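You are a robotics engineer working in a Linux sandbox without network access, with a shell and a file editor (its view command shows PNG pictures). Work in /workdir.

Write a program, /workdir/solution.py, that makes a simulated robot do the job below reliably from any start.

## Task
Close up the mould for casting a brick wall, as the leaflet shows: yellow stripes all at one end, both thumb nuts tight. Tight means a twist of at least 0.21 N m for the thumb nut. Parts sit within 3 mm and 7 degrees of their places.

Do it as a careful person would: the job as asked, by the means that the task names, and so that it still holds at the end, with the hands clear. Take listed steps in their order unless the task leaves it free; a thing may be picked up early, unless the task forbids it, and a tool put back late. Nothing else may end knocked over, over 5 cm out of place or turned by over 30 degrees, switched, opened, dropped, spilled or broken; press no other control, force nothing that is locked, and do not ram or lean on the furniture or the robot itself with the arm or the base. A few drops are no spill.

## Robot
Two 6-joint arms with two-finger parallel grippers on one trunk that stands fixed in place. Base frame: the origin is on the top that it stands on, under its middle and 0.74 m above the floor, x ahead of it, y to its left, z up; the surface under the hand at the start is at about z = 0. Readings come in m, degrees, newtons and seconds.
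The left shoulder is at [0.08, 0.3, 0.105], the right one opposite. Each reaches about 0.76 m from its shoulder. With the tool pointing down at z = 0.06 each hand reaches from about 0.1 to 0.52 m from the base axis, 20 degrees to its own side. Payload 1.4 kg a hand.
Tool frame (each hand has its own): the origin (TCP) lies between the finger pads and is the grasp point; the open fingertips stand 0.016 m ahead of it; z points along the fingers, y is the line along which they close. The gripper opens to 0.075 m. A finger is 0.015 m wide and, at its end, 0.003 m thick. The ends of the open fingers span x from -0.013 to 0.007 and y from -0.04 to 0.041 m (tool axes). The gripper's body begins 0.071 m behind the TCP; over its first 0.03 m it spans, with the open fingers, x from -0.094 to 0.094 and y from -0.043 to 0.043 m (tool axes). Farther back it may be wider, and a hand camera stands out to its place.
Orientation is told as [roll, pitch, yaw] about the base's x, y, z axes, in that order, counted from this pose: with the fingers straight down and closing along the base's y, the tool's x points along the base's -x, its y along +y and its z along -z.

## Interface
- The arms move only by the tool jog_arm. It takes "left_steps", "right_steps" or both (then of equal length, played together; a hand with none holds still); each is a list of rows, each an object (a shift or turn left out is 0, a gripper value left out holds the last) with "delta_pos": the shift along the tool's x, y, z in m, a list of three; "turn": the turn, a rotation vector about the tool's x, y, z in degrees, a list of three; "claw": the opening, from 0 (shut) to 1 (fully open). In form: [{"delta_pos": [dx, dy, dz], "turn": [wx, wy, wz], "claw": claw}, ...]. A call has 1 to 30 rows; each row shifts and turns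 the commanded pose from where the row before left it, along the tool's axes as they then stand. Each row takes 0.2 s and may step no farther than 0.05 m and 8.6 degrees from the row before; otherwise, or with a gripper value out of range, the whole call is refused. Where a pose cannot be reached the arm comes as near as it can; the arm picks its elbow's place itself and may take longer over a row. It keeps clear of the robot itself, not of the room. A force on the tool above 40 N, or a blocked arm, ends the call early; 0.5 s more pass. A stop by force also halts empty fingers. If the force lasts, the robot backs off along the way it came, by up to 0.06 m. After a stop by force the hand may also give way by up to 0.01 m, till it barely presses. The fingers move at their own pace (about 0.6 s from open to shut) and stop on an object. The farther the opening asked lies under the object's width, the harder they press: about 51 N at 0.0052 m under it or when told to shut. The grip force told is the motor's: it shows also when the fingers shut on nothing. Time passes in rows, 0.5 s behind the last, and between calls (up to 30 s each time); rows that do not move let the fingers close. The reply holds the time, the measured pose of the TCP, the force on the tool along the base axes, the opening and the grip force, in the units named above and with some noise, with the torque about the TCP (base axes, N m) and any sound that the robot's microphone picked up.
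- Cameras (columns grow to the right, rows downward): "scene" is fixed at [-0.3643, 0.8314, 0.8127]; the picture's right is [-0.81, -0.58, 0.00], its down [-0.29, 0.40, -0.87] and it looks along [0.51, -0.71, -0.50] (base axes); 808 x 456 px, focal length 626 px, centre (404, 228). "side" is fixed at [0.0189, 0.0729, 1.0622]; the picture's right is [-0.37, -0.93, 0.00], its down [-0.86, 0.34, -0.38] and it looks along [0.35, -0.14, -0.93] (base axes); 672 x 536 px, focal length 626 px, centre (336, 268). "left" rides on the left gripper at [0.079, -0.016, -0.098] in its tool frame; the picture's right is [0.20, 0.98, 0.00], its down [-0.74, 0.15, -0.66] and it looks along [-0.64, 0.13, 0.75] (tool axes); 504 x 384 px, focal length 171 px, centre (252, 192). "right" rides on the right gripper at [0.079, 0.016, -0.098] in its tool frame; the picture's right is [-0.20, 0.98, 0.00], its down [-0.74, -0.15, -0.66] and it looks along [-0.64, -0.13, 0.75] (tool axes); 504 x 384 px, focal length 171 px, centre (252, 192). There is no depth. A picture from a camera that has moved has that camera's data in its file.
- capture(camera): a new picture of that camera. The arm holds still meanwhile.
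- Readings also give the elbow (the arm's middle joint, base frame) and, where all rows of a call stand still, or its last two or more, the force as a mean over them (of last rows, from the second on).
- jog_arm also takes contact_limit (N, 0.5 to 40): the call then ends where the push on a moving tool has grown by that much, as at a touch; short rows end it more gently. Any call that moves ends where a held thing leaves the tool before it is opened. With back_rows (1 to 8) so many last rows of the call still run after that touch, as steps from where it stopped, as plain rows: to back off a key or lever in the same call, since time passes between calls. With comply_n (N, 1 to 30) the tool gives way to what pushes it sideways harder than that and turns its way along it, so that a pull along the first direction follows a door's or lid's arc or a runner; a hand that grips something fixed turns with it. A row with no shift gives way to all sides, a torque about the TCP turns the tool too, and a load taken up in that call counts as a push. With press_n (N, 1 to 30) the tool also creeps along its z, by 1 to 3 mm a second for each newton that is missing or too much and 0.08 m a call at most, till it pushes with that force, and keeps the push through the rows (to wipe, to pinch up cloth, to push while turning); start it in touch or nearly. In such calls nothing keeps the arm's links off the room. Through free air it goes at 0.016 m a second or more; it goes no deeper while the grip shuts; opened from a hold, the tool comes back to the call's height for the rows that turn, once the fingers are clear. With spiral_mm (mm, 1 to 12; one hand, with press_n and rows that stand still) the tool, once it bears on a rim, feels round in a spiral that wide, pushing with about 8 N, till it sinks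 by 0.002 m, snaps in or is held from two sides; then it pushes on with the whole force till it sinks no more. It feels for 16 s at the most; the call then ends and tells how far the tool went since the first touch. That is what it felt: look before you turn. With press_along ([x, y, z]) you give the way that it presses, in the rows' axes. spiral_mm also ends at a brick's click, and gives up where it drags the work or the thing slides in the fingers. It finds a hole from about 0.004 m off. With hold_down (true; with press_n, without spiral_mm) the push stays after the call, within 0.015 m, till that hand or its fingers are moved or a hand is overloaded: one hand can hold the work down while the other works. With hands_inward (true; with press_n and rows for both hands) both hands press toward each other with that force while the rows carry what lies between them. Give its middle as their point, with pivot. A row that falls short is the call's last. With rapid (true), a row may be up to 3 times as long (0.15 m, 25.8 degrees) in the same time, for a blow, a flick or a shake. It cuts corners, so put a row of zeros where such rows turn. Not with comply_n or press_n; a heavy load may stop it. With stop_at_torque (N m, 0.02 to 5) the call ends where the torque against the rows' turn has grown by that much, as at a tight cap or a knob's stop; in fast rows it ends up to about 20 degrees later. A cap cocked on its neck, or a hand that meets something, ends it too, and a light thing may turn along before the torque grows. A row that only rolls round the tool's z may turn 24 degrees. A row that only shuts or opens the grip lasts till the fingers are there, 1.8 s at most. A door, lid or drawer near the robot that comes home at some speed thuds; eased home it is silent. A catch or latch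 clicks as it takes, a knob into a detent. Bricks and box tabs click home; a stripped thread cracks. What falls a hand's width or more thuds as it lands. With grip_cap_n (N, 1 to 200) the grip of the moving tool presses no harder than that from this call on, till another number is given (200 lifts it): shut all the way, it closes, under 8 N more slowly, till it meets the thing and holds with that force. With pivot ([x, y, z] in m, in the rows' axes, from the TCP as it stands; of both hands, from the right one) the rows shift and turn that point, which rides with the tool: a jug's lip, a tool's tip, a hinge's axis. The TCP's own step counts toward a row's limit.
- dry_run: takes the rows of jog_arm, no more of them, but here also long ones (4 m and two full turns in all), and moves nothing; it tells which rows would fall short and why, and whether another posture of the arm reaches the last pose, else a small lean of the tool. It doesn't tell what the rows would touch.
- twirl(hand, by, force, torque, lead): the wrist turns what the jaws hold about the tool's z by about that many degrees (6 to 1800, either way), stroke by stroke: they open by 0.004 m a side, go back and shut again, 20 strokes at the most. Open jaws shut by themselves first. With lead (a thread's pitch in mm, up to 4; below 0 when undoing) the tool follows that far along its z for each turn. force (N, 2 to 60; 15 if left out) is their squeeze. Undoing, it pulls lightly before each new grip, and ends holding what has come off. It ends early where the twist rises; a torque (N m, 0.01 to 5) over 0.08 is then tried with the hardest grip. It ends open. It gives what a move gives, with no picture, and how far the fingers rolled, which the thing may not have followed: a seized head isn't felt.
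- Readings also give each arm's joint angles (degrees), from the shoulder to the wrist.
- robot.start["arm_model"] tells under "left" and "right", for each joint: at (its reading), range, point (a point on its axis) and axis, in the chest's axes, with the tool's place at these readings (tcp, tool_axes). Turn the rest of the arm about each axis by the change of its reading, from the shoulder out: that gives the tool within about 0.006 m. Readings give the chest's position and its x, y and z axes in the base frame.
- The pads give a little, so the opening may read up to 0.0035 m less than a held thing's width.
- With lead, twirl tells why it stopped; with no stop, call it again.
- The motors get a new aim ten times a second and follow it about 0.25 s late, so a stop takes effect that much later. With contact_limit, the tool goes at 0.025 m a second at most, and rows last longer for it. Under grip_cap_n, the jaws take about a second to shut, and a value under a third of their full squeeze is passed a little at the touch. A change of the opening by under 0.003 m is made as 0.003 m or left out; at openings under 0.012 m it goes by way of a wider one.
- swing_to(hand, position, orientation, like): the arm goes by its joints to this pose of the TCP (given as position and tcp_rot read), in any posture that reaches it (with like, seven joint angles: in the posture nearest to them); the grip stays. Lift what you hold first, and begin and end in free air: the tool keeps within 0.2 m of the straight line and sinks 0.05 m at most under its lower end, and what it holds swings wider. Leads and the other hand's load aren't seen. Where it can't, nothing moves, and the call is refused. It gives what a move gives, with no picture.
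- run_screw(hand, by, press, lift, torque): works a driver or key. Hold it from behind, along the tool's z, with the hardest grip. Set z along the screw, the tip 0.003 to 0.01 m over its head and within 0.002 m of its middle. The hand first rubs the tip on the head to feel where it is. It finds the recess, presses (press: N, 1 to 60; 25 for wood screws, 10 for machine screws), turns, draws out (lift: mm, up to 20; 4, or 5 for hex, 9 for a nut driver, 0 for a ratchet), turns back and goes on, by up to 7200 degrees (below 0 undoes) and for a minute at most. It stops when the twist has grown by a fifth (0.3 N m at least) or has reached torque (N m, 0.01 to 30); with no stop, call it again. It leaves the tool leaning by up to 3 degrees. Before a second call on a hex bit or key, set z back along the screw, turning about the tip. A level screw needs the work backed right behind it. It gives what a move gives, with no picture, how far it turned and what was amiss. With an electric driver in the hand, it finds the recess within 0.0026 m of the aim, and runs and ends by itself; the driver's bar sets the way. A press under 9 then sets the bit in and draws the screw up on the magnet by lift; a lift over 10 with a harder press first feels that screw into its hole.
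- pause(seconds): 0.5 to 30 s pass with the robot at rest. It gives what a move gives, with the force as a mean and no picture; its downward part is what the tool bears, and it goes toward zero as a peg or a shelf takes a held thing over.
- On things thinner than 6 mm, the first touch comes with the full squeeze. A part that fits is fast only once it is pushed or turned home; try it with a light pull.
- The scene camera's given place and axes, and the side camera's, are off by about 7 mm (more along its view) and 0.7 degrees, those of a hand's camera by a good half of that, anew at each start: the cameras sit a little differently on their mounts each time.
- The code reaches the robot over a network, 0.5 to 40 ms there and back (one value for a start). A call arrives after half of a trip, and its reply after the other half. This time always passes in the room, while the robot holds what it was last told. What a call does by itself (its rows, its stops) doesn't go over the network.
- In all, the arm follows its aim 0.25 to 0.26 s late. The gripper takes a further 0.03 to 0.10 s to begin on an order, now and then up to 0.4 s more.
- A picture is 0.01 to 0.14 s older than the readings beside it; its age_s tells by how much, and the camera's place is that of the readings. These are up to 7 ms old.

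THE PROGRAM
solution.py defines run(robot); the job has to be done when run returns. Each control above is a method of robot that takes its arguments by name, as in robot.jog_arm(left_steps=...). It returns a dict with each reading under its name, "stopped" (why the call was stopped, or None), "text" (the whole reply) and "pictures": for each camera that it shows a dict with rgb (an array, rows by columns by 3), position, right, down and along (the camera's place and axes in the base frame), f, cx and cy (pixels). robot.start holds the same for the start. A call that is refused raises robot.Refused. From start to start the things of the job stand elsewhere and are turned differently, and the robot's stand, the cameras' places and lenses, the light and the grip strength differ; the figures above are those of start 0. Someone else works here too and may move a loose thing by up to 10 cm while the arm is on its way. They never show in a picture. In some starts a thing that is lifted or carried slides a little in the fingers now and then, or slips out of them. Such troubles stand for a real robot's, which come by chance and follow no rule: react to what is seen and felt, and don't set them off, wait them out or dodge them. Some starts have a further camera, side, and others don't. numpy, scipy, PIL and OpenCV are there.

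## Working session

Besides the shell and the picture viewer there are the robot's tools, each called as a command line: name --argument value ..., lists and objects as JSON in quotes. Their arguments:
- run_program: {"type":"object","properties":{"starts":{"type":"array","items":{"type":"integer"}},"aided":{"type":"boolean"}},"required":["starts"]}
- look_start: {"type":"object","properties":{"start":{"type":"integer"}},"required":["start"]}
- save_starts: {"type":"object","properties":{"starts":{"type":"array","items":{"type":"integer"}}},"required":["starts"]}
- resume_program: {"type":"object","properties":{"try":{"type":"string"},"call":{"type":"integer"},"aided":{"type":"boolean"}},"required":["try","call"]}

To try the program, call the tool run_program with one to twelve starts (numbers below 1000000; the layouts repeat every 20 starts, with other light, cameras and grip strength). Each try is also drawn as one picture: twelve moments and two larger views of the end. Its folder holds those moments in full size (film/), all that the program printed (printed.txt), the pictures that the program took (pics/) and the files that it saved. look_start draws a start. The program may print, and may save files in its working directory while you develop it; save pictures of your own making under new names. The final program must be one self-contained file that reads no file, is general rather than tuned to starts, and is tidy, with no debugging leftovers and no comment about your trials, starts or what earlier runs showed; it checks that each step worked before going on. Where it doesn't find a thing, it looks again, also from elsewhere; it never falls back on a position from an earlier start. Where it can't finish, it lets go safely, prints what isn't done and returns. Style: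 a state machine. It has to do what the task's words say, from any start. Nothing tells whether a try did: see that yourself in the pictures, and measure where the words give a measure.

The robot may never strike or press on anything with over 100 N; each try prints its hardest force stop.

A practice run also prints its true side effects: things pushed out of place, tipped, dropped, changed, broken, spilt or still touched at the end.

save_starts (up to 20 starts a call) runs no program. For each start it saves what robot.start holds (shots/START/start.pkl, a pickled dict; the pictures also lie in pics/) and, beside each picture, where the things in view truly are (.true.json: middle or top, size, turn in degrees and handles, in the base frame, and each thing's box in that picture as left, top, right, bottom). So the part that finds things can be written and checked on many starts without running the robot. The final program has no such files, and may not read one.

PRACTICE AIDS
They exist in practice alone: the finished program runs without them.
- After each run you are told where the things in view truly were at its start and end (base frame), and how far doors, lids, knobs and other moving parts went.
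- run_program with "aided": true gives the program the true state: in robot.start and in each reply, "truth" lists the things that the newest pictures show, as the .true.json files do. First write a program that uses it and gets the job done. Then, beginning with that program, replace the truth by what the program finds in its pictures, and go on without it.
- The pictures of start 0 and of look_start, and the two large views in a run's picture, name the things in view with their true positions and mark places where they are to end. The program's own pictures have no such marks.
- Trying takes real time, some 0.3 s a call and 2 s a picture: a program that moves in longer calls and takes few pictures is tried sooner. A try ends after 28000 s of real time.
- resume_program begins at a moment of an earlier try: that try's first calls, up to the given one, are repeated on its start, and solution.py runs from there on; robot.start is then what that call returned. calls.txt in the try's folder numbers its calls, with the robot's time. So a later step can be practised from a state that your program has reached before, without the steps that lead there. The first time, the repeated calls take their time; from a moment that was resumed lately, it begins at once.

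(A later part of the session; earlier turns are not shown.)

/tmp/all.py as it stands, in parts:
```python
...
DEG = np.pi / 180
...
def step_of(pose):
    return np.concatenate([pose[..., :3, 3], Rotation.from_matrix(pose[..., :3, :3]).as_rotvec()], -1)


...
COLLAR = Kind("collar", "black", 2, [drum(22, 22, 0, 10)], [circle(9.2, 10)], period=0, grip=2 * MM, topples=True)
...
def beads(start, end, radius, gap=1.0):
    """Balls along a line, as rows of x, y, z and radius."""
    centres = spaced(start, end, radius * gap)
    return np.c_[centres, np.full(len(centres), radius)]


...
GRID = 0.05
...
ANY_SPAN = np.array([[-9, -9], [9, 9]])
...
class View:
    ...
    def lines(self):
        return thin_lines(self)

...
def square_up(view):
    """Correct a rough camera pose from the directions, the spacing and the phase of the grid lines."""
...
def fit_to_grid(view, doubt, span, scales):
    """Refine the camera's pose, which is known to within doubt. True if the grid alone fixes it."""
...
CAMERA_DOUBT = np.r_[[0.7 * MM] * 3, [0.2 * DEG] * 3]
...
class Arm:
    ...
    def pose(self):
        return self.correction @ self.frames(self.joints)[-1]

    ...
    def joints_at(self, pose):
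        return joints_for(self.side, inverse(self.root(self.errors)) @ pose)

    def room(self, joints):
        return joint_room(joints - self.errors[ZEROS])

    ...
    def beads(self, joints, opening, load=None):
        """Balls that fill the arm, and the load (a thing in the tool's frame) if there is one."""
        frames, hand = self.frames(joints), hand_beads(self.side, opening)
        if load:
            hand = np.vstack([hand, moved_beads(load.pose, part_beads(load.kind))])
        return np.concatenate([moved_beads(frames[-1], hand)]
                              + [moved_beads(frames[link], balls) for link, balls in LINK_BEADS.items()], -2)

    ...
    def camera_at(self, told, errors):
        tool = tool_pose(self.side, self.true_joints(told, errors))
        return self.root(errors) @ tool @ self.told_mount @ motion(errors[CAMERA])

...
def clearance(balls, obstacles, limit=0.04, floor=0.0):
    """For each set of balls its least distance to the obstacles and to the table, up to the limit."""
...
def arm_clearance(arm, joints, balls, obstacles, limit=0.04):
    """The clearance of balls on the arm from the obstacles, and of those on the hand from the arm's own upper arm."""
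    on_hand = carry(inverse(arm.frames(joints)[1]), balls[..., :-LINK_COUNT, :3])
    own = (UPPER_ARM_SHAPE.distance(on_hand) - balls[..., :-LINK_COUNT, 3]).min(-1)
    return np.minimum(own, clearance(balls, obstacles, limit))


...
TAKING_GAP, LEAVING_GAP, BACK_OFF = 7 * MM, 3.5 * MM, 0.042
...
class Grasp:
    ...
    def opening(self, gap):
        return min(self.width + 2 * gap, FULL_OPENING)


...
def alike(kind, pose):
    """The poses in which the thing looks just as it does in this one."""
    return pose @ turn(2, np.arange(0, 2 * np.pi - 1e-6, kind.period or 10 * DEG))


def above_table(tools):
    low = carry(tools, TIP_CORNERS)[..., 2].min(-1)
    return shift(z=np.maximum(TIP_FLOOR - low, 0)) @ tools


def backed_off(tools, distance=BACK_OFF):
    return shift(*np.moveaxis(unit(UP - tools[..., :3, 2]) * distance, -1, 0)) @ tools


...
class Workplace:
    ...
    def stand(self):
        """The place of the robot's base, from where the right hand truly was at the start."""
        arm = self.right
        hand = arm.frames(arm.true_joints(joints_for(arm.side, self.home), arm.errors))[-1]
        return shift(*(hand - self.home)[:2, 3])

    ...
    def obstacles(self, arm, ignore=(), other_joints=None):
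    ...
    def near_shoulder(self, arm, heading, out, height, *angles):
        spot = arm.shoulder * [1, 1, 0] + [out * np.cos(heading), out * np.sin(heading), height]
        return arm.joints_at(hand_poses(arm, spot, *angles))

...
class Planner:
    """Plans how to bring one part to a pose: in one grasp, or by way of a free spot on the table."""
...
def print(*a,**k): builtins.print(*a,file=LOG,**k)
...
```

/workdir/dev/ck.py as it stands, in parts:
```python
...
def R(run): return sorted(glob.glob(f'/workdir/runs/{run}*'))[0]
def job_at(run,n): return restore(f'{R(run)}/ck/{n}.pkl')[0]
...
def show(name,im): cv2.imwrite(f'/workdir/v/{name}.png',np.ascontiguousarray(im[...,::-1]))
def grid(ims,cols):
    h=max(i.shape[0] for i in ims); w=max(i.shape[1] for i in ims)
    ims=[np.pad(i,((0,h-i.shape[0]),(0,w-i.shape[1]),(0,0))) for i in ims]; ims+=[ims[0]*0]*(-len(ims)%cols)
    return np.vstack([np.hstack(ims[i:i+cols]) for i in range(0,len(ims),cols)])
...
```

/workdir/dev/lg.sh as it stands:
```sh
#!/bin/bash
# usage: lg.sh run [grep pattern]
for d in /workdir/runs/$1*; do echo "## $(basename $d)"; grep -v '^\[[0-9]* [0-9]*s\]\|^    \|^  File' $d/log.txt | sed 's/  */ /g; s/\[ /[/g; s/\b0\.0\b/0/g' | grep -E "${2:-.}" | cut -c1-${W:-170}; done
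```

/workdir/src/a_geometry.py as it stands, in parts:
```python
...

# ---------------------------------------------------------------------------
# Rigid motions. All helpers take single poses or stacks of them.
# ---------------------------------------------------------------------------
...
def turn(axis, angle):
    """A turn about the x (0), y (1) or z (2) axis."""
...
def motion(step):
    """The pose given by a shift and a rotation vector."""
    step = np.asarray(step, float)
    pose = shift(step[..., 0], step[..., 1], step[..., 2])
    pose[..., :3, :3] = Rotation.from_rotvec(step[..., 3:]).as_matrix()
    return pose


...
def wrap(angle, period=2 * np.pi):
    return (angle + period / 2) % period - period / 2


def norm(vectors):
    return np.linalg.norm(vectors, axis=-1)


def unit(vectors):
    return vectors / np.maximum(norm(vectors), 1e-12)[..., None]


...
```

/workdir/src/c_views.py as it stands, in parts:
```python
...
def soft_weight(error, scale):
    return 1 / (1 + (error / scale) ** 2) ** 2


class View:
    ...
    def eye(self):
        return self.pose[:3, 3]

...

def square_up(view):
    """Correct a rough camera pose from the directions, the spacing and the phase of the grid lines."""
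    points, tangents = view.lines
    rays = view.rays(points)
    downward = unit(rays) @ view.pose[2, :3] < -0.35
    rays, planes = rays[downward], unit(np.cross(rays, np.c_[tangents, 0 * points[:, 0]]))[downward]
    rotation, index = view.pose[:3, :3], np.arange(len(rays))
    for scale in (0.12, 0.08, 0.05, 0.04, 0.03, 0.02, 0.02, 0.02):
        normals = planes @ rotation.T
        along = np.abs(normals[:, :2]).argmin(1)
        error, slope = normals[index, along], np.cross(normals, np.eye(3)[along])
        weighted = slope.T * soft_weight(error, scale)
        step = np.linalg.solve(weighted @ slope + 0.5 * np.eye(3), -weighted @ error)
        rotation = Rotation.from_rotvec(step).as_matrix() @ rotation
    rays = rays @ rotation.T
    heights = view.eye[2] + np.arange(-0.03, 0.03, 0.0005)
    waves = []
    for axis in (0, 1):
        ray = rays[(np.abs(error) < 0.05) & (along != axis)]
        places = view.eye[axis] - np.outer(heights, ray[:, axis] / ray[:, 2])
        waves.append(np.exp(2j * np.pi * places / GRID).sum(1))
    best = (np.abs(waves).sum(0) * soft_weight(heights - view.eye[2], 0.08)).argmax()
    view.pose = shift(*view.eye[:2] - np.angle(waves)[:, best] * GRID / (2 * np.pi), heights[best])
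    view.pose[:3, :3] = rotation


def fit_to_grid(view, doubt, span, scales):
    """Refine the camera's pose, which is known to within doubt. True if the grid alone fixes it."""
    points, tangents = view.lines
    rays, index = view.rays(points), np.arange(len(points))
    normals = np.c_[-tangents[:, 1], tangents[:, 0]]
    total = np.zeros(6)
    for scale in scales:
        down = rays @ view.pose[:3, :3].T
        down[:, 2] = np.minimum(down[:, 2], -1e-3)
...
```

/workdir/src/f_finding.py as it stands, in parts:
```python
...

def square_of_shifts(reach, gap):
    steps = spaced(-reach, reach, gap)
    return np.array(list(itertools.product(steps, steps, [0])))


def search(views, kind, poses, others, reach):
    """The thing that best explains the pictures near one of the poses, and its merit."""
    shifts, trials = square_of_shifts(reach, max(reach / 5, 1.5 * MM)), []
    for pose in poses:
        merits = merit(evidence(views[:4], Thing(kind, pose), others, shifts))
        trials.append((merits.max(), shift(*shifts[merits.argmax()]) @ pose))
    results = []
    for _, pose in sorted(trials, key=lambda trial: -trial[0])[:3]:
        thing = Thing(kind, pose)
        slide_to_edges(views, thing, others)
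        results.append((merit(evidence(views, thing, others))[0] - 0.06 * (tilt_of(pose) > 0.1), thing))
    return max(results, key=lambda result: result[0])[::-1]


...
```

```bash
cd /workdir; W=170 bash dev/lg.sh 025 'Trouble|text|reach|prove|gone|search|spiral|END|relay|confirm|missing|Error|stop'
```

```text
## 025_start123
 [reach] 94 rm can: row 19 (row 19: joint 4 at its end (1 is at the shoulder); short by 0.011 m and 1.0 degrees) [84 84 84 85 85 85 85 85 86 86 86 86 87 87 87 88 88 88 88
 [text] 94 left hand out of reach, approached as far as the arm can: row 19 (row 19: joint 4 at its end (1 is at the shoulder); short by 0.011 m and 1.0 degrees)
 confirm window core [-11.6 -284.5 12.5] 0.83 0.81
 confirm window core [197.3 -133.2 12.5] 0.72 0.7
missing []
 [stop] 158 jog_arm stopped in row 3 (right hand): it sank and bears again, or is held from two sides; the commanded pose is now the measured one
 spiral [0.7 -0.1 -0 -0.2 -0 0] [0.7 -0 4.6]
 [stop] 176 jog_arm stopped in row 3 (right hand): it sank and bears again, or is held from two sides; the commanded pose is now the measured one
 spiral [0.1 0.6 -0.1 0.6 0.1 -0] [-0.2 0.7 4.8]
 [stop] 196 jog_arm stopped in row 3 (right hand): it sank and bears again, or is held from two sides; the commanded pose is now the measured one
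 spiral [-0.8 -0.1 -0.1 0.2 -0.6 -0.8] [-0.5 -0.9 5.3]
 [stop] 486 jog_arm stopped in row 10 (right hand): the torque grew by the amount asked; the commanded pose is now the measured one
 prove 0.48 0.59
 [stop] 506 jog_arm stopped in row 8 (right hand): the torque grew by the amount asked; the commanded pose is now the measured one
 prove 0.60
 prove 0.48 0.71
== air riser right 6.0 lean 45 relay
 [stop] 552 jog_arm stopped in row 9 (right hand): the force on the tool changed by as much as was asked; the commanded pose now lies on the row's line, as far along as t
Trouble: the fingers missed the air riser.
 searched [87.9 -650.0 327.9 -509.8] [] [('air riser', 0, 'T[0 -0.5 -0] 0')]
== air riser right 6.0 lean 45 relay
 [stop] 569 jog_arm stopped in row 2 (right hand): the force on the tool changed by as much as was asked; the commanded pose now lies on the row's line, as far along as t
END 626 calls 959.6 s; real 1450 MB 396 cpu 105
## 025_start125
 confirm window core [166.4 -164.7 12.5] 0.82 0.81
 confirm window core [-73.9 -247.2 12.5] 0.69 0.75
missing []
 [stop] 138 jog_arm stopped in row 3 (right hand): it sank and bears again, or is held from two sides; the commanded pose is now the measured one
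 spiral [0.8 -0.5 -0.3 -0.1 -0.2 -0] [1.2 -0.1 4.7]
 [stop] 178 jog_arm stopped in row 3 (right hand): it sank and bears again, or is held from two sides; the commanded pose is now the measured one
 spiral [-0.7 -0.3 0.1 -0.8 0.3 -0.1] [-0.5 -0.8 4.8]
 gone collar 0.14 87 T[31.0 -51.7 0] 0
Trouble: the collar is not where it was.
 searched [117.0 -650.0 357.0 -430.3] [] [('collar', 0, 'T[0.3 -0.9 0] 0')]
 [stop] 277 jog_arm stopped in row 13 (right hand): the held thing left the tool; the commanded pose is now the measured one
 [text] 277 heard: thud
Trouble: the collar slipped out of the right hand.
 searched [9.3 -376.4 249.3 -136.4] [] [('collar', 0, 'T[0.3 -0.7 0] 0')]
 gone air riser 0.2 84 T[-14.2 17.6 -13.0] 90
Trouble: the air riser is not where it was.
 searched [9.2 -390.6 249.2 -150.6] [] [('air riser', 90, 'T[-0.3 -0.7 -0] 90')]
 [stop] 519 jog_arm stopped in row 23 (right hand): the torque grew by the amount asked; the commanded pose is now the measured one
 prove 0.13 0.11 0.08 -0.01 -0.05 0.16 0.11 0.27 0.40 0.30 0.25 0.29 0.28 0.25 0.31 0.35 0.52
 [stop] 554 jog_arm stopped in row 15 (right hand): the torque grew by the amount asked; the commanded pose is now the measured one
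 prove 0.38 0.50
 prove 0.51
END 644 calls 996.9 s; real 1525 MB 431 cpu 97
## 025_start126
 confirm window core [-61.9 -51.9 12.5] 0.51 0.68
missing []
 [stop] 230 jog_arm stopped in row 3 (right hand): it sank and bears again, or is held from two sides; the commanded pose is now the measured one
 spiral [-0.2 -0.5 -0.6 -0.1 0 0] [0.7 0.4 4.7]
 [stop] 265 jog_arm stopped in row 3 (right hand): it sank and bears again, or is held from two sides; the commanded pose is now the measured one
 spiral [1.2 -0.3 -0.4 -1.6 0.8 0.2] [-0 0.9 5.3]
 [stop] 300 jog_arm stopped in row 3 (right hand): it sank and bears again, or is held from two sides; the commanded pose is now the measured one
 spiral [0.2 0.2 -0.4 -0.3 0.1 -0.1] [-0.3 0.8 4.2]
Trouble: no hand can bring the collar.
Trouble: no hand can bring the collar.
Trouble: no hand can bring the collar.
Trouble: no hand can bring the collar.
END 419 calls 454.4 s; real 626 MB 444 cpu 126
## 025_start127
 [reach] 50 arm can: row 9 (row 9: joint 4 at its end (1 is at the shoulder); short by 0.011 m and 2.0 degrees) [71 73 75 78 80 82 85 87 89 90] [52 56 61 66 71 76 81 86 9
 [text] 50 right hand out of reach, approached as far as the arm can: row 9 (row 9: joint 4 at its end (1 is at the shoulder); short by 0.011 m and 2.0 degrees)
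Trouble: the left camera has seen too little of the mat.
 [reach] 115 arm can: row 15 (row 15: joint 4 at its end (1 is at the shoulder); short by 0.018 m and 6.0 degrees) [72 73 75 76 77 78 80 81 82 83 85 86 87 88 89 90] [91 9
TypeError: unsupported operand type(s) for -: 'float' and 'NoneType'
END 127 calls 192.7 s; real 233 MB 320 cpu 41
## 025_start128
 confirm window core [320.3 -54.4 12.5] 0.66 0.73
missing []
 [stop] 234 jog_arm stopped in row 3 (left hand): it sank and bears again, or is held from two sides; the commanded pose is now the measured one
 spiral [1.3 -1.4 0.1 -0.6 -0.3 0.4] [-1.3 1.1 5.2]
 [stop] 625 jog_arm stopped in row 8 (right hand): the torque grew by the amount asked; the commanded pose is now the measured one
 prove 0.20 0.24 0.17 0.17 0.09 0.04 0.00 0.01 -0.11 0.02 0.17 0.19 0.24 0.22 0.23 0.39 0.35 0.46 0.49
 [stop] 665 jog_arm stopped in row 8 (right hand): the torque grew by the amount asked; the commanded pose is now the measured one
 prove 0.16 0.22 0.22 0.16 0.07 0.00 -0.04 -0.01 0.07 0.28 0.41 0.60
 prove 0.57
END 785 calls 948.3 s; real 1516 MB 405 cpu 93
## 025_start129
missing []
 [reach] 84 rm can: row 21 (row 21: joint 4 at its end (1 is at the shoulder); short by 0.018 m and 2.0 degrees) [67 68 69 70 71 72 73 74 75 76 77 78 79 80 81 83 84 85 87
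 [text] 84 left hand out of reach, approached as far as the arm can: row 21 (row 21: joint 4 at its end (1 is at the shoulder); short by 0.018 m and 2.0 degrees)
 [reach] 102 rm can: row 2 (row 2: joint 4 at its end (1 is at the shoulder); short by 0.017 m and 1.0 degrees) [88 89 90] [89 89 88]
 [stop] 117 jog_arm stopped in row 3 (right hand): it sank and bears again, or is held from two sides; the commanded pose is now the measured one
 spiral [0.1 0.7 0 -1.2 0.1 -0.1] [-0.4 1.0 5.5]
 [reach] 123 rm can: row 2 (row 2: joint 4 at its end (1 is at the shoulder); short by 0.013 m and 1.0 degrees) [88 89 90] [89 89 88]
 [stop] 178 jog_arm stopped in row 3 (right hand): it sank and bears again, or is held from two sides; the commanded pose is now the measured one
 spiral [0.4 -0.2 -0 0.2 0.3 0.3] [-0.1 0.2 4.3]
 [stop] 270 jog_arm stopped in row 3 (right hand): it sank and bears again, or is held from two sides; the commanded pose is now the measured one
 spiral [0.8 3.6 -0.4 -1.3 0.2 0] [0.7 0.5 4.7]
 [stop] 290 jog_arm stopped in row 3 (right hand): it sank and bears again, or is held from two sides; the commanded pose is now the measured one
 spiral [-0.7 1.2 6.8 -0.9 -0.8 0] [0.4 0.3 5.1]
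 [stop] 308 jog_arm stopped in row 3 (right hand): it sank and bears again, or is held from two sides; the commanded pose is now the measured one
 spiral [-1.0 1.5 7.8 0.6 1.6 -0] [-0.2 0.1 5.1]
 [stop] 475 jog_arm stopped in row 24 (right hand): the torque grew by the amount asked; the commanded pose is now the measured one
 prove 0.25 0.29 0.16 0.10 0.14 -0.19 -0.02 0.19 0.26 0.29 0.41 0.45 0.46 0.47 0.48 0.49
 [stop] 508 jog_arm stopped in row 3 (right hand): the torque grew by the amount asked; the commanded pose is now the measured one
 prove 0.29 0.61
 prove 0.37 0.57
 [stop] 540 jog_arm stopped in row 5 (right hand): the held thing left the tool; the commanded pose is now the measured one
Trouble: the air riser slipped out of the right hand.
 searched [-145.4 -484.5 94.6 -244.5] [] [('air riser', 90, 'T[-0.4 -1.1 -0] 90')]
== air riser right 18.0 lean 82 relay
 [stop] 571 jog_arm stopped in row 9 (left hand): the force on the tool changed by as much as was asked; the commanded pose now lies on the row's line, as far along as th
 [reach] 595 rm can: row 15 (row 15: joint 4 at its end (1 is at the shoulder); short by 0.01 m and 1.0 degrees) [52 54 57 60 62 65 68 70 73 76 78 81 84 87 89 90] [134 13
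 [reach] 617 rm can: row 2 (row 2: joint 4 at its end (1 is at the shoulder); short by 0.013 m and 2.0 degrees) [88 89 90] [90 89 88]
Trouble: the air riser has come out.
 searched [-177.4 -374.6 62.6 -134.6] ['air riser'] [('pouring cup', 0, 'T[0.6 1.1 -0.2] 0')]
 searched [-280.0 -494.6 182.6 -14.6] ['air riser'] [('pouring cup', 0, 'T[0.6 1.1 -0.2] 0')]
 confirm air riser [-5.1 54.4 6.0] 0.43 0.27
 confirm air riser [-8.1 72.4 6.0] 0.49 0.33
 confirm air riser [102.5 64.5 6.0] 0.38 0.3
 searched [-280.0 -650.0 400.0 80.0] ['air riser'] [('pouring cup', 0, 'T[0.6 1.1 -0.2] 0')]
 confirm air riser [253.9 62.7 6.0] 0.33 0.15
 confirm air riser [301.0 67.4 6.0] 0.41 0.38
 confirm air riser [116.7 78.7 6.0] 0.44 0.29
 searched [-280.0 -650.0 400.0 80.0] ['air riser'] [('pouring cup', 0, 'T[0.6 1.1 -0.2] 0')]
Trouble: the air riser was not found.
 [reach] 775 rm can: row 23 (row 23: joint 4 at its end (1 is at the shoulder); short by 0.005 m and 3.0 degrees) [24 27 28 29 31 35 38 42 45 48 51 55 58 61 64 67 71 74 7
 confirm air riser [-8.0 85.2 6.0] 0.39 0.27
 confirm air riser [114.0 75.8 6.0] 0.38 0.35
 confirm air riser [-5.7 49.9 6.0] 0.21 0.11
 searched [-280.0 -650.0 400.0 80.0] ['air riser'] [('pouring cup', 0, 'T[0.6 1.1 -0.2] 0')]
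 searched [-280.0 -650.0 400.0 80.0] [] [('air riser', 90, 'T[-361.3 -317.5 56.0] 0')]
Trouble: no hand can bring the air riser.
END 854 calls 1301.1 s; real 1757 MB 424 cpu 148
## 025_start130
 [reach] 71 arm can: row 17 (row 17: joint 4 at its end (1 is at the shoulder); short by 0.005 m and 2.0 degrees) [50 52 54 57 59 62 65 67 70 73 75 78 81 84 86 89 90] [10
 [text] 71 right hand out of reach, approached as far as the arm can: row 17 (row 17: joint 4 at its end (1 is at the shoulder); short by 0.005 m and 2.0 degrees
 confirm window core [251.5 -223.6 12.5] 0.78 0.69
missing []
 [stop] 151 jog_arm stopped in row 3 (right hand): it sank and bears again, or is held from two sides; the commanded pose is now the measured one
 spiral [-0.6 1.3 -0.3 -0.6 -0.4 0.4] [-0 0.4 5.1]
 [reach] 159 arm can: row 10 (row 10: joint 4 at its end (1 is at the shoulder); short by 0.009 m and 2.0 degrees) [70 72 75 77 79 82 84 87 89 90] [90 90 90 90 90 90 90 9
 [stop] 172 jog_arm stopped in row 3 (left hand): it sank and bears again, or is held from two sides; the commanded pose is now the measured one
 spiral [1.5 0.2 0.4 2.3 2.0 0] [1.2 0.9 5.5]
== window core right 4.4 lean 15 relay
 [stop] 242 jog_arm stopped in row 3 (right hand): it sank and bears again, or is held from two sides; the commanded pose is now the measured one
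 spiral [0.6 0 -0.2 1.2 0.9 -0.4] [0.7 0.3 5.0]
 [reach] 250 arm can: row 7 (row 7: joint 4 at its end (1 is at the shoulder); short by 0.008 m and 1.0 degrees) [68 71 75 78 82 85 88 90] [88 88 89 89 89 90 90 90]
 [stop] 258 jog_arm stopped in row 11 (left hand): the held thing left the tool; the commanded pose is now the measured one
Trouble: the upper mould half slipped out of the left hand.
 searched [1.8 -320.4 241.8 -80.4] [] [('upper mould half', 0, 'T[-2.8 -2.1 12.0] 9')]
 gone upper mould half 0.54 244 T[-0.9 -0.9 12.0] 9
Trouble: the upper mould half is not where it was.
 confirm upper mould half [152.1 -146.9 8.0] 0.85 0.25
 searched [32.9 -269.1 272.9 -29.1] ['upper mould half'] [('door core', 0, 'T[-0.5 -0.5 0.5] 0')]
 searched [-87.1 -389.1 392.9 80.0] [] [('upper mould half', 0, 'T[-3.8 -2.9 12.0] 9')]
 gone upper mould half 0.54 243 T[-1.0 -1.0 12.0] 9
Trouble: the upper mould half is not where it was.
 confirm upper mould half [154.2 -147.3 8.0] 0.92 0.42
 confirm upper mould half [145.0 -132.9 8.0] 0.46 0.27
 searched [33.0 -269.0 273.0 -29.0] ['upper mould half'] [('door core', 0, 'T[-0.5 -0.5 0.5] 0')]
 confirm upper mould half [154.5 -147.6 8.0] 0.7 0.29
 searched [-87.0 -389.0 393.0 80.0] ['upper mould half'] [('door core', 0, 'T[-0.5 -0.5 0.5] 0')]
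 searched [-280.0 -650.0 400.0 80.0] [] [('upper mould half', 0, 'T[-0.6 -1.6 12.0] 9')]
 gone upper mould half 0.55 243 T[-1.0 -1.0 12.0] 9
Trouble: the upper mould half is not where it was.
END 429 calls 588.4 s; real 639 MB 423 cpu 92
## 025_start131
Trouble: the left camera has seen too little of the mat.
 confirm window core [259.6 -292.8 12.5] 0.8 0.79
 confirm window core [217.5 -168.0 12.5] 0.87 0.81
 searched [-280.0 -650.0 400.0 80.0] [] [('window core', 0, 'T[-0.5 -1.0 0.5] 0')]
Trouble: no hand can bring the lower mould half.
Trouble: no hand can bring the lower mould half.
Trouble: no hand can bring the lower mould half.
END 108 calls 197.5 s; real 234 MB 389 cpu 39
```

```bash
cd /workdir && export OMP_NUM_THREADS=1 OPENBLAS_NUM_THREADS=1; head -8 runs/025_start127/log.txt | cut -c1-150; head -8 runs/025_start131/log.txt | cut -c1-150; cat > dev/t1.py <<'E'
exec(open('/workdir/dev/ck.py').read())
ims=[]
for run in ('025_start127','025_start131'):
    ns=sorted(int(os.path.basename(f)[:-4]) for f in glob.glob(R(run)+'/ck/*.pkl')); print(ns)
    j=job_at(run,ns[1]); p=j.place; a=p.left
    print('left err',a.errors[:3]*1000,a.errors[3:15]/DEG,len(a.sightings), 'right',p.right.errors[:3]*1000,p.right.errors[3:15]/DEG)
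    L=[v for v in p.views if v.arm is a]
    for v in L:
        n=len(v.lines[0]); v.pose=a.camera_at(v.told,a.errors); b=v.pose
        if n>=40:
            square_up(v); ok=fit_to_grid(v,40*CAMERA_DOUBT,ANY_SPAN,(3,2,1,.7,.5,.4,.4))
            print(n,ok,v.eye*1000,step_of(v.pose@inverse(b))[3:]/DEG,(v.pose-b)[:3,3]*1000)
        else: print(n)
    for v in L[:6]:
        im=v.rgb.copy()
        for q in v.lines[0].round().astype(int): im[q[1],q[0]]=(0,255,255)
        ims.append(im)
show('a',grid(ims,4))
E
python3 dev/t1.py
```

```text
[0 0s] calibrate
grain right 0.95413005 1
   [reach] 50 arm can: row 9 (row 9: joint 4 at its end (1 is at the shoulder); short by 0.011 m and 2.0 degrees) [71 73 75 78 80 82 85 87 89 90] [52 
   [text] 50 right hand out of reach, approached as far as the arm can: row 9 (row 9: joint 4 at its end (1 is at the shoulder); short by 0.011 m and 
grain left 1.5968974 3
Trouble: the left camera has seen too little of the mat.
[93 118s] recover
[93 118s] choose
[0 0s] calibrate
grain right 1.0793134 1
grain left 0.78446114 1
Trouble: the left camera has seen too little of the mat.
[73 115s] recover
[73 115s] choose
[73 115s] search
  confirm window core [ 259.6 -292.8   12.5] 0.8 0.79
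[0, 93]
left err [ 9.29  0.17 -3.85] [-0.00 -0.88 -0.61  0.13  0.11  1.77 -2.01 -1.05 -0.00  0.00 -0.09  0.01] 4 right [ 0.02  0.59 -0.26] [ 0.27 -0.83 -0.13  0.18  0.04 -2.71 -1.25  1.43  0.02 -0.01 -0.07 -0.14]
2137 False [ 202.76 -143.23  265.50] [-2.05  1.75 -0.32] [ 8.58 11.28 -0.23]
1985 True [  68.76 -161.09  260.96] [0.06 0.00 0.03] [0.19 0.07 0.31]
1420 True [ 38.89 -70.47 197.40] [ 0.14  0.00 -0.13] [-0.41 -0.51 -0.05]
1255 False [  19.09 -120.07  282.79] [ 1.80  1.39 -0.26] [ 5.29 -9.28 -0.11]
1920 True [ 148.88 -308.27  268.71] [-0.01 -0.05  0.10] [49.93  0.51 -0.18]
59 False [-191.96   19.96  233.00] [-2.61  0.84 -1.22] [  6.79  25.60 -14.01]
235 False [-182.24   63.67  226.32] [ 0.36  0.03 -0.08] [-3.43 47.87  1.91]
981 True [187.33  84.78 216.97] [-0.14 -0.06 -0.00] [ 0.35 -0.09 -0.21]
250 False [-171.59 -294.01  275.29] [ 1.22  0.93 -1.03] [ 4.56  4.58 15.92]
700 False [-130.66 -293.05  267.50] [-0.19 -6.81 -2.04] [  8.58   6.11 -20.64]
1597 False [ 129.97 -173.12  239.36] [-4.51  1.08 -1.22] [  1.39 -28.59   9.81]
[0, 73, 106, 107, 108]
left err [-4.51 -1.86 -0.85] [ 0.09 -1.17  0.22  0.34  0.02 -1.09  0.98  0.97  0.01  0.00 -0.00 -0.03] 4 right [ 0.11  0.13 -4.48] [ 0.03 -1.35  0.40  0.20  0.65  1.11  1.26 -3.30  0.01  0.01 -0.01 -0.09]
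1468 False [ -41.22 -130.97  269.41] [ 3.99 -0.36  0.69] [-0.08 29.72 -6.56]
894 True [  82.18 -186.05  290.25] [ 0.06  0.08 -0.02] [50.23 -0.45  0.45]
1499 True [  27.22 -158.16  257.59] [-0.10 -0.01  0.03] [-0.07  0.59 -0.36]
1486 True [  40.14 -251.94  256.54] [-0.18 -0.66  0.34] [-1.29  1.98 -0.56]
1446 False [ -53.86 -213.13  219.21] [3.55 0.72 0.39] [  4.62 -13.50  -3.34]
296 False [-218.73 -100.58  271.17] [-2.61 -3.02 -0.04] [-47.34  -1.58 -45.62]
449 False [-301.08  -74.22  283.68] [-6.00 -1.32  1.80] [-28.65 -20.20   7.92]
459 True [116.37   6.63 262.74] [ 0.06 -0.11  0.02] [-0.27 -0.06 -0.21]
351 False [ -38.71 -167.21  268.51] [ 0.18 -0.11  0.17] [-1.03 -0.58  0.26]
1637 False [  42.27 -233.34  283.30] [-6.03  1.69 -2.13] [ 15.01 -14.75 -10.97]
561 True [ -23.38 -240.03  218.49] [ 0.02 -0.03 -0.08] [ 0.07 -0.03  0.05]
```

View /workdir/v/a.png

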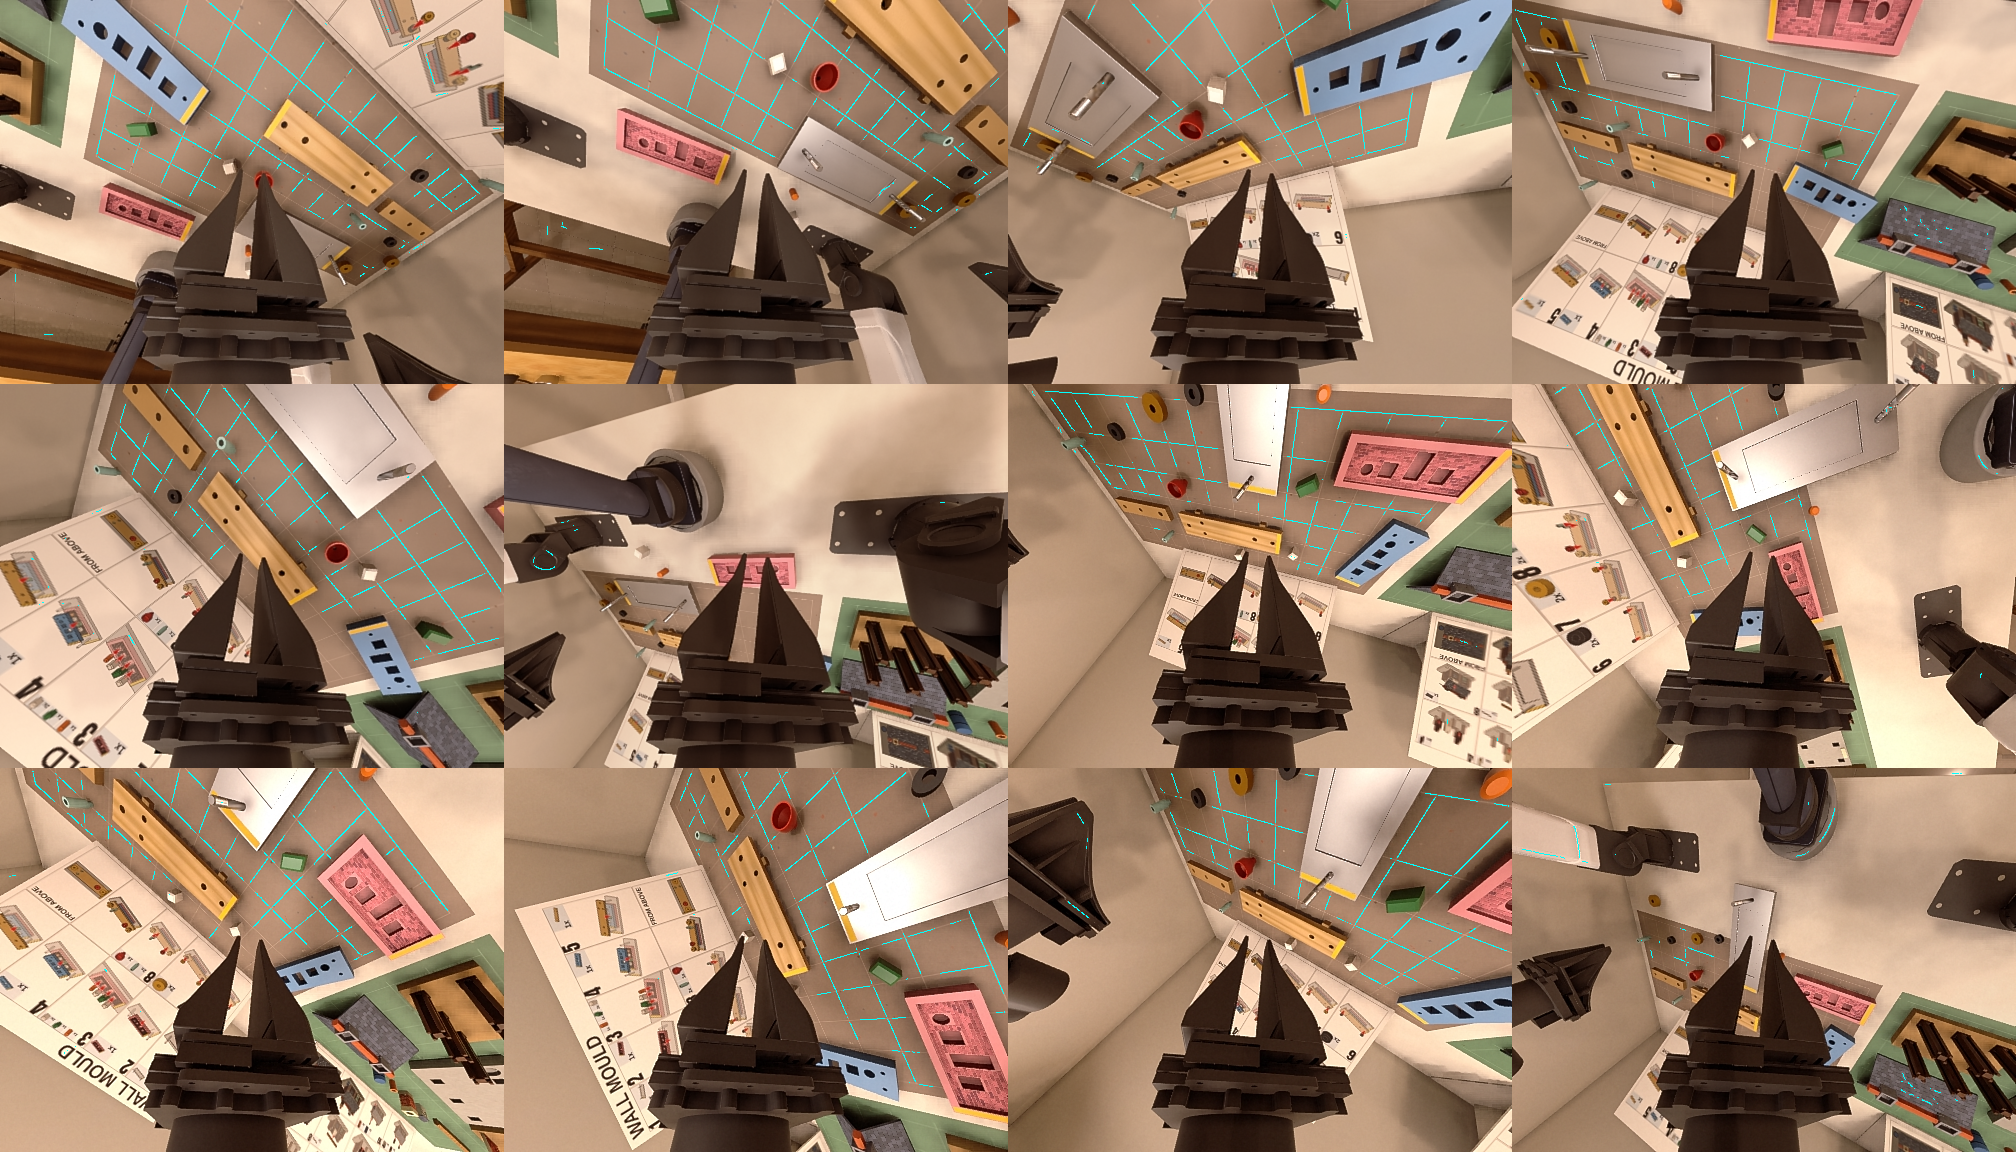

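```bash
cd /workdir && export OMP_NUM_THREADS=1 OPENBLAS_NUM_THREADS=1; python3 - <<'E'
import re
s=open('src/c_views.py').read()
a=s.index('def square_up'); b=s.index('def fit_to_grid')
open('dev/old_square.py','w').write(s[a:b].replace('def square_up','def old_square'))
new='''def square_up(view):
    """Correct a rough camera pose to the one from which the lines look most like an even, square grid."""
    points, tangents = view.lines
    downward = np.flatnonzero(unit(view.rays(points)) @ view.pose[2, :3] < -0.4)
    downward = downward[::len(downward) // 400 + 1]
    rays, tangents = view.rays(points[downward]), tangents[downward]
    heights, trials = view.eye[2] + np.arange(-0.03, 0.03, 0.002), []
    for tilt in square_of_shifts(8 * DEG, DEG):
        pose = motion(np.r_[0, 0, 0, tilt]) @ view.pose
        down, along = rays @ pose[:3, :3].T, tangents @ pose[:3, :2].T
        spots = down[:, :2] @ [1, 1j] / -down[:, 2]
        headings = np.exp(1j * np.angle(along[:, :2] @ [1, 1j] + spots * along[:, 2]))
        yaw = np.angle(np.sum(headings ** 4)) / 4
        spots, doubled = spots * np.exp(-1j * yaw), np.real((headings * np.exp(-1j * yaw)) ** 2)
        waves = np.array([np.exp(2j * np.pi * np.outer(heights, places) / GRID).sum(1)
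                          for places in (spots.real[doubled < -0.9], spots.imag[doubled > 0.9])])
        evenness = np.abs(waves).sum(0) * soft_weight(heights - view.eye[2], 0.12) * soft_weight(norm(tilt), 40 * DEG)
        best = evenness.argmax()
        pose = turn(2, -yaw) @ pose
        pose[:3, 3] = *view.eye[:2] + wrap(-np.angle(waves[:, best]) * GRID / (2 * np.pi) - view.eye[:2], GRID), heights[best]
        trials.append((evenness[best], pose))
    view.pose = max(trials, key=lambda trial: trial[0])[1]


'''
open('src/c_views.py','w').write(s[:a]+new+s[b:])
s=open('src/f_finding.py').read()
a=s.index('def square_of_shifts'); b=s.index('def search(')
f=s[a:b]; open('src/f_finding.py','w').write(s[:a]+s[b:])
s=open('src/a_geometry.py').read()
k=s.index('# ---------------------------------------------------------------------------\n# Arm kin')
open('src/a_geometry.py','w').write(s[:k]+f+s[k:])
E
cat > dev/t1.py <<'E'
exec(open('/workdir/dev/ck.py').read()); exec(open('/workdir/dev/old_square.py').read())
for d in sorted(glob.glob('/workdir/runs/025_*')):
    run=os.path.basename(d)
    ns=sorted(int(os.path.basename(f)[:-4]) for f in glob.glob(R(run)+'/ck/*.pkl'))
    p=job_at(run,ns[1]).place
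    for a in p.arms:
        res={}
        for fn in (old_square,square_up):
            out=[]; t0=time.time()
            for v in [v for v in p.views if v.arm is a]:
                e=np.zeros_like(a.errors); e[:2]=0.01; ref=a.camera_at(v.told,a.errors); v.pose=a.camera_at(v.told,e); mc=v.mat_colour
                if len(v.lines[0])<40: continue
                fn(v); ok=fit_to_grid(v,40*CAMERA_DOUBT,ANY_SPAN,(3,2,1,.7,.5,.4,.4)); v.mat_colour=mc
                out.append((ok,norm(step_of(v.pose@inverse(ref))[3:])/DEG<1.0))
            out=np.array(out); res[fn.__name__]=f'{out[:,0].sum()}/{(out[:,0]&~out[:,1]).sum()}bad/{out[:,1].sum()}near/{len(out)} {time.time()-t0:.0f}s'
        print(run,a.side,res)
E
python3 dev/t1.py
cat > dev/t2.py <<'E'
exec(open('/workdir/dev/ck.py').read())
p=job_at('025_start129',0).place; a=p.right
for out,h,lean in ((.17,.17,0),(.17,.17,10),(.17,.17,15),(.19,.17,10),(.18,.15,0),(.18,.16,10),(.2,.18,15)):
    print(out,h,lean,p.near_shoulder(a,0,out,h,lean*DEG)/DEG)
E
python3 dev/t2.py
```

```text
025_start123 left {'old_square': '7/0bad/9near/11 1s', 'square_up': '6/0bad/8near/11 1s'}
025_start123 right {'old_square': '14/0bad/14near/22 1s', 'square_up': '17/0bad/17near/22 2s'}
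025_start125 left {'old_square': '7/1bad/7near/11 1s', 'square_up': '8/1bad/7near/11 1s'}
025_start125 right {'old_square': '14/0bad/14near/22 1s', 'square_up': '16/0bad/17near/22 2s'}
025_start126 left {'old_square': '7/0bad/7near/11 1s', 'square_up': '9/0bad/9near/11 1s'}
025_start126 right {'old_square': '16/0bad/16near/22 2s', 'square_up': '17/0bad/17near/22 2s'}
025_start127 left {'old_square': '5/0bad/7near/11 1s', 'square_up': '8/0bad/8near/11 1s'}
025_start127 right {'old_square': '15/0bad/15near/22 1s', 'square_up': '19/0bad/20near/22 2s'}
025_start128 left {'old_square': '9/0bad/10near/11 1s', 'square_up': '9/0bad/9near/11 1s'}
025_start128 right {'old_square': '15/0bad/15near/28 2s', 'square_up': '25/0bad/25near/28 3s'}
0.17 0.17 0 [  0.00 -11.76 104.82  86.94  90.00   0.00]
0.17 0.17 10 [  0.00 -20.58 110.08  80.51  90.00   0.00]
0.17 0.17 15 [  0.00 -25.13 112.90  77.24  90.00   0.00]
0.19 0.17 10 [  0.00 -16.35 107.29  79.06  90.00   0.00]
0.18 0.15 0 [  0.00 -10.23 108.19  82.04  90.00   0.00]
0.18 0.16 10 [  0.00 -18.94 111.36  77.58  90.00   0.00]
0.2 0.18 15 [  0.00 -18.24 106.41  76.83  90.00   0.00]Traceback (most recent call last):
  File "/workdir/dev/t1.py", line 15, in <module>
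    out=np.array(out); res[fn.__name__]=f'{out[:,0].sum()}/{(out[:,0]&~out[:,1]).sum()}bad/{out[:,1].sum()}near/{len(out)} {time.time()-t0:.0f}s'
                                           ~~~^^^^^
IndexError: too many indices for array: array is 1-dimensional, but 2 were indexed
```

```bash
cd /workdir && export OMP_NUM_THREADS=1 OPENBLAS_NUM_THREADS=1; tail -12 runs/025_start126/log.txt | cut -c1-120; cat > dev/t2.py <<'E'
exec(open('/workdir/dev/ck.py').read())
j=job_at('025_start126',419); p=j.place; a=p.right
part=[t for t in j.loose if t.kind is COLLAR][0]; print(part.middle, a.shoulder, p.stand[:3,3])
pl=Planner(p,part); obs=pl.obstacles[a]
for g in pl.grasps:
    tools=above_table(alike(part.kind,part.pose)@g.pose)
    J=a.joints_at(tools); room=a.room(J)/DEG
    if room.max()<-3: continue
    Jb=a.joints_at(backed_off(tools)); rb=a.room(Jb)/DEG
    ok=np.flatnonzero(room>0)
    if not len(ok): continue
    balls=a.beads(J[ok],g.opening(TAKING_GAP)); c=clearance(balls+[0,0,.004,0],obs)*1000; own=arm_clearance(a,J[ok],balls+[0,0,.004,0],[])*1000
    b=np.argmax(np.minimum(np.minimum(c,own),np.minimum(room[ok],rb[ok]+3)))
    print(round(np.sqrt(g.cost)*.5/DEG),round(g.pose[0,2],1),len(ok),'room',room[ok][b].round(1),rb[ok][b].round(1),'clear',c[b].round(1),own[b].round(1),J[ok][b]/DEG)
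E
python3 dev/t2.py
```

```text
[418 441s] choose
== collar left inf lean 82 
Trouble: no hand can bring the collar.
[418 441s] recover
[419 454s] choose
== collar left inf lean 82 
Trouble: no hand can bring the collar.
[419 454s] recover
[419 454s] choose
== collar left inf lean 82 
Trouble: no hand can bring the collar.
END 419 calls 454.4 s; real 626 MB 444 cpu 126
[-0.10 -0.47  0.00] [-0.15 -0.39  0.10] [-0.23 -0.08  0.00]
45 0.7 6 room 2.0 -14.5 clear -19.0 -25.6 [ 16.76 -45.05 160.16  83.57 132.54 114.67]
38 0.6 13 room 2.9 -4.8 clear -16.3 -19.0 [-102.96  -35.24  153.55   76.42   56.72 -116.39]
30 0.5 17 room 1.6 -3.4 clear -1.5 -15.4 [ -85.93  -33.01  150.83   75.04   64.37 -117.70]
22 0.4 20 room 6.8 3.0 clear 0.9 -14.3 [ -72.38  -36.04  150.82   73.43   70.59 -112.57]
15 0.3 23 room 8.3 4.5 clear -7.2 -17.1 [-53.49 -39.08 151.64  72.38 105.78 108.37]
7 0.1 26 room 23.2 21.7 clear -0.6 -12.5 [-61.87 -38.89 151.95  60.42  95.18  28.89]
0 0.0 28 room 26.0 21.7 clear 1.2 -11.0 [-66.93 -29.49 149.19  60.21  91.52  24.22]
7 -0.1 32 room 29.3 20.7 clear 5.8 -2.7 [-70.50 -20.25 145.89  61.18  88.87  20.68]
15 -0.3 34 room 30.1 19.1 clear 5.8 4.6 [-77.87 -12.82 143.53  62.71  85.57  22.92]
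22 -0.4 32 room 29.0 17.8 clear 1.2 2.6 [-91.22  -8.58 143.74  63.79  80.27  28.46]
30 -0.5 33 room 28.2 16.8 clear 2.3 5.5 [-100.17   -2.70  143.40   64.58   76.18   28.03]
38 -0.6 32 room 27.9 16.1 clear 3.6 5.7 [-109.42    3.14  143.75   64.96   72.22   26.73]
45 -0.7 32 room 26.5 14.8 clear -8.5 -8.5 [-111.70   12.13  141.21   66.33   70.43   22.46]
52 -0.8 32 room 24.7 13.3 clear -22.8 -22.8 [-113.36   21.00  138.49   68.12   68.94   18.57]
60 -0.9 31 room 22.5 11.4 clear -36.9 -36.9 [-114.52   29.71  135.63   70.29   67.69   14.94]
68 -0.9 31 room 25.8 19.2 clear -63.4 -63.4 [ 37.55  35.83 149.41  60.26 118.56 -13.40]
75 -1.0 31 room 7.5 3.7 clear -91.3 -91.3 [-140.45   43.63  141.12   66.27   60.56    9.11]
82 -1.0 31 room 16.4 10.1 clear -118.0 -118.0 [-131.56   53.35  133.92   72.39   60.78    4.88]
```

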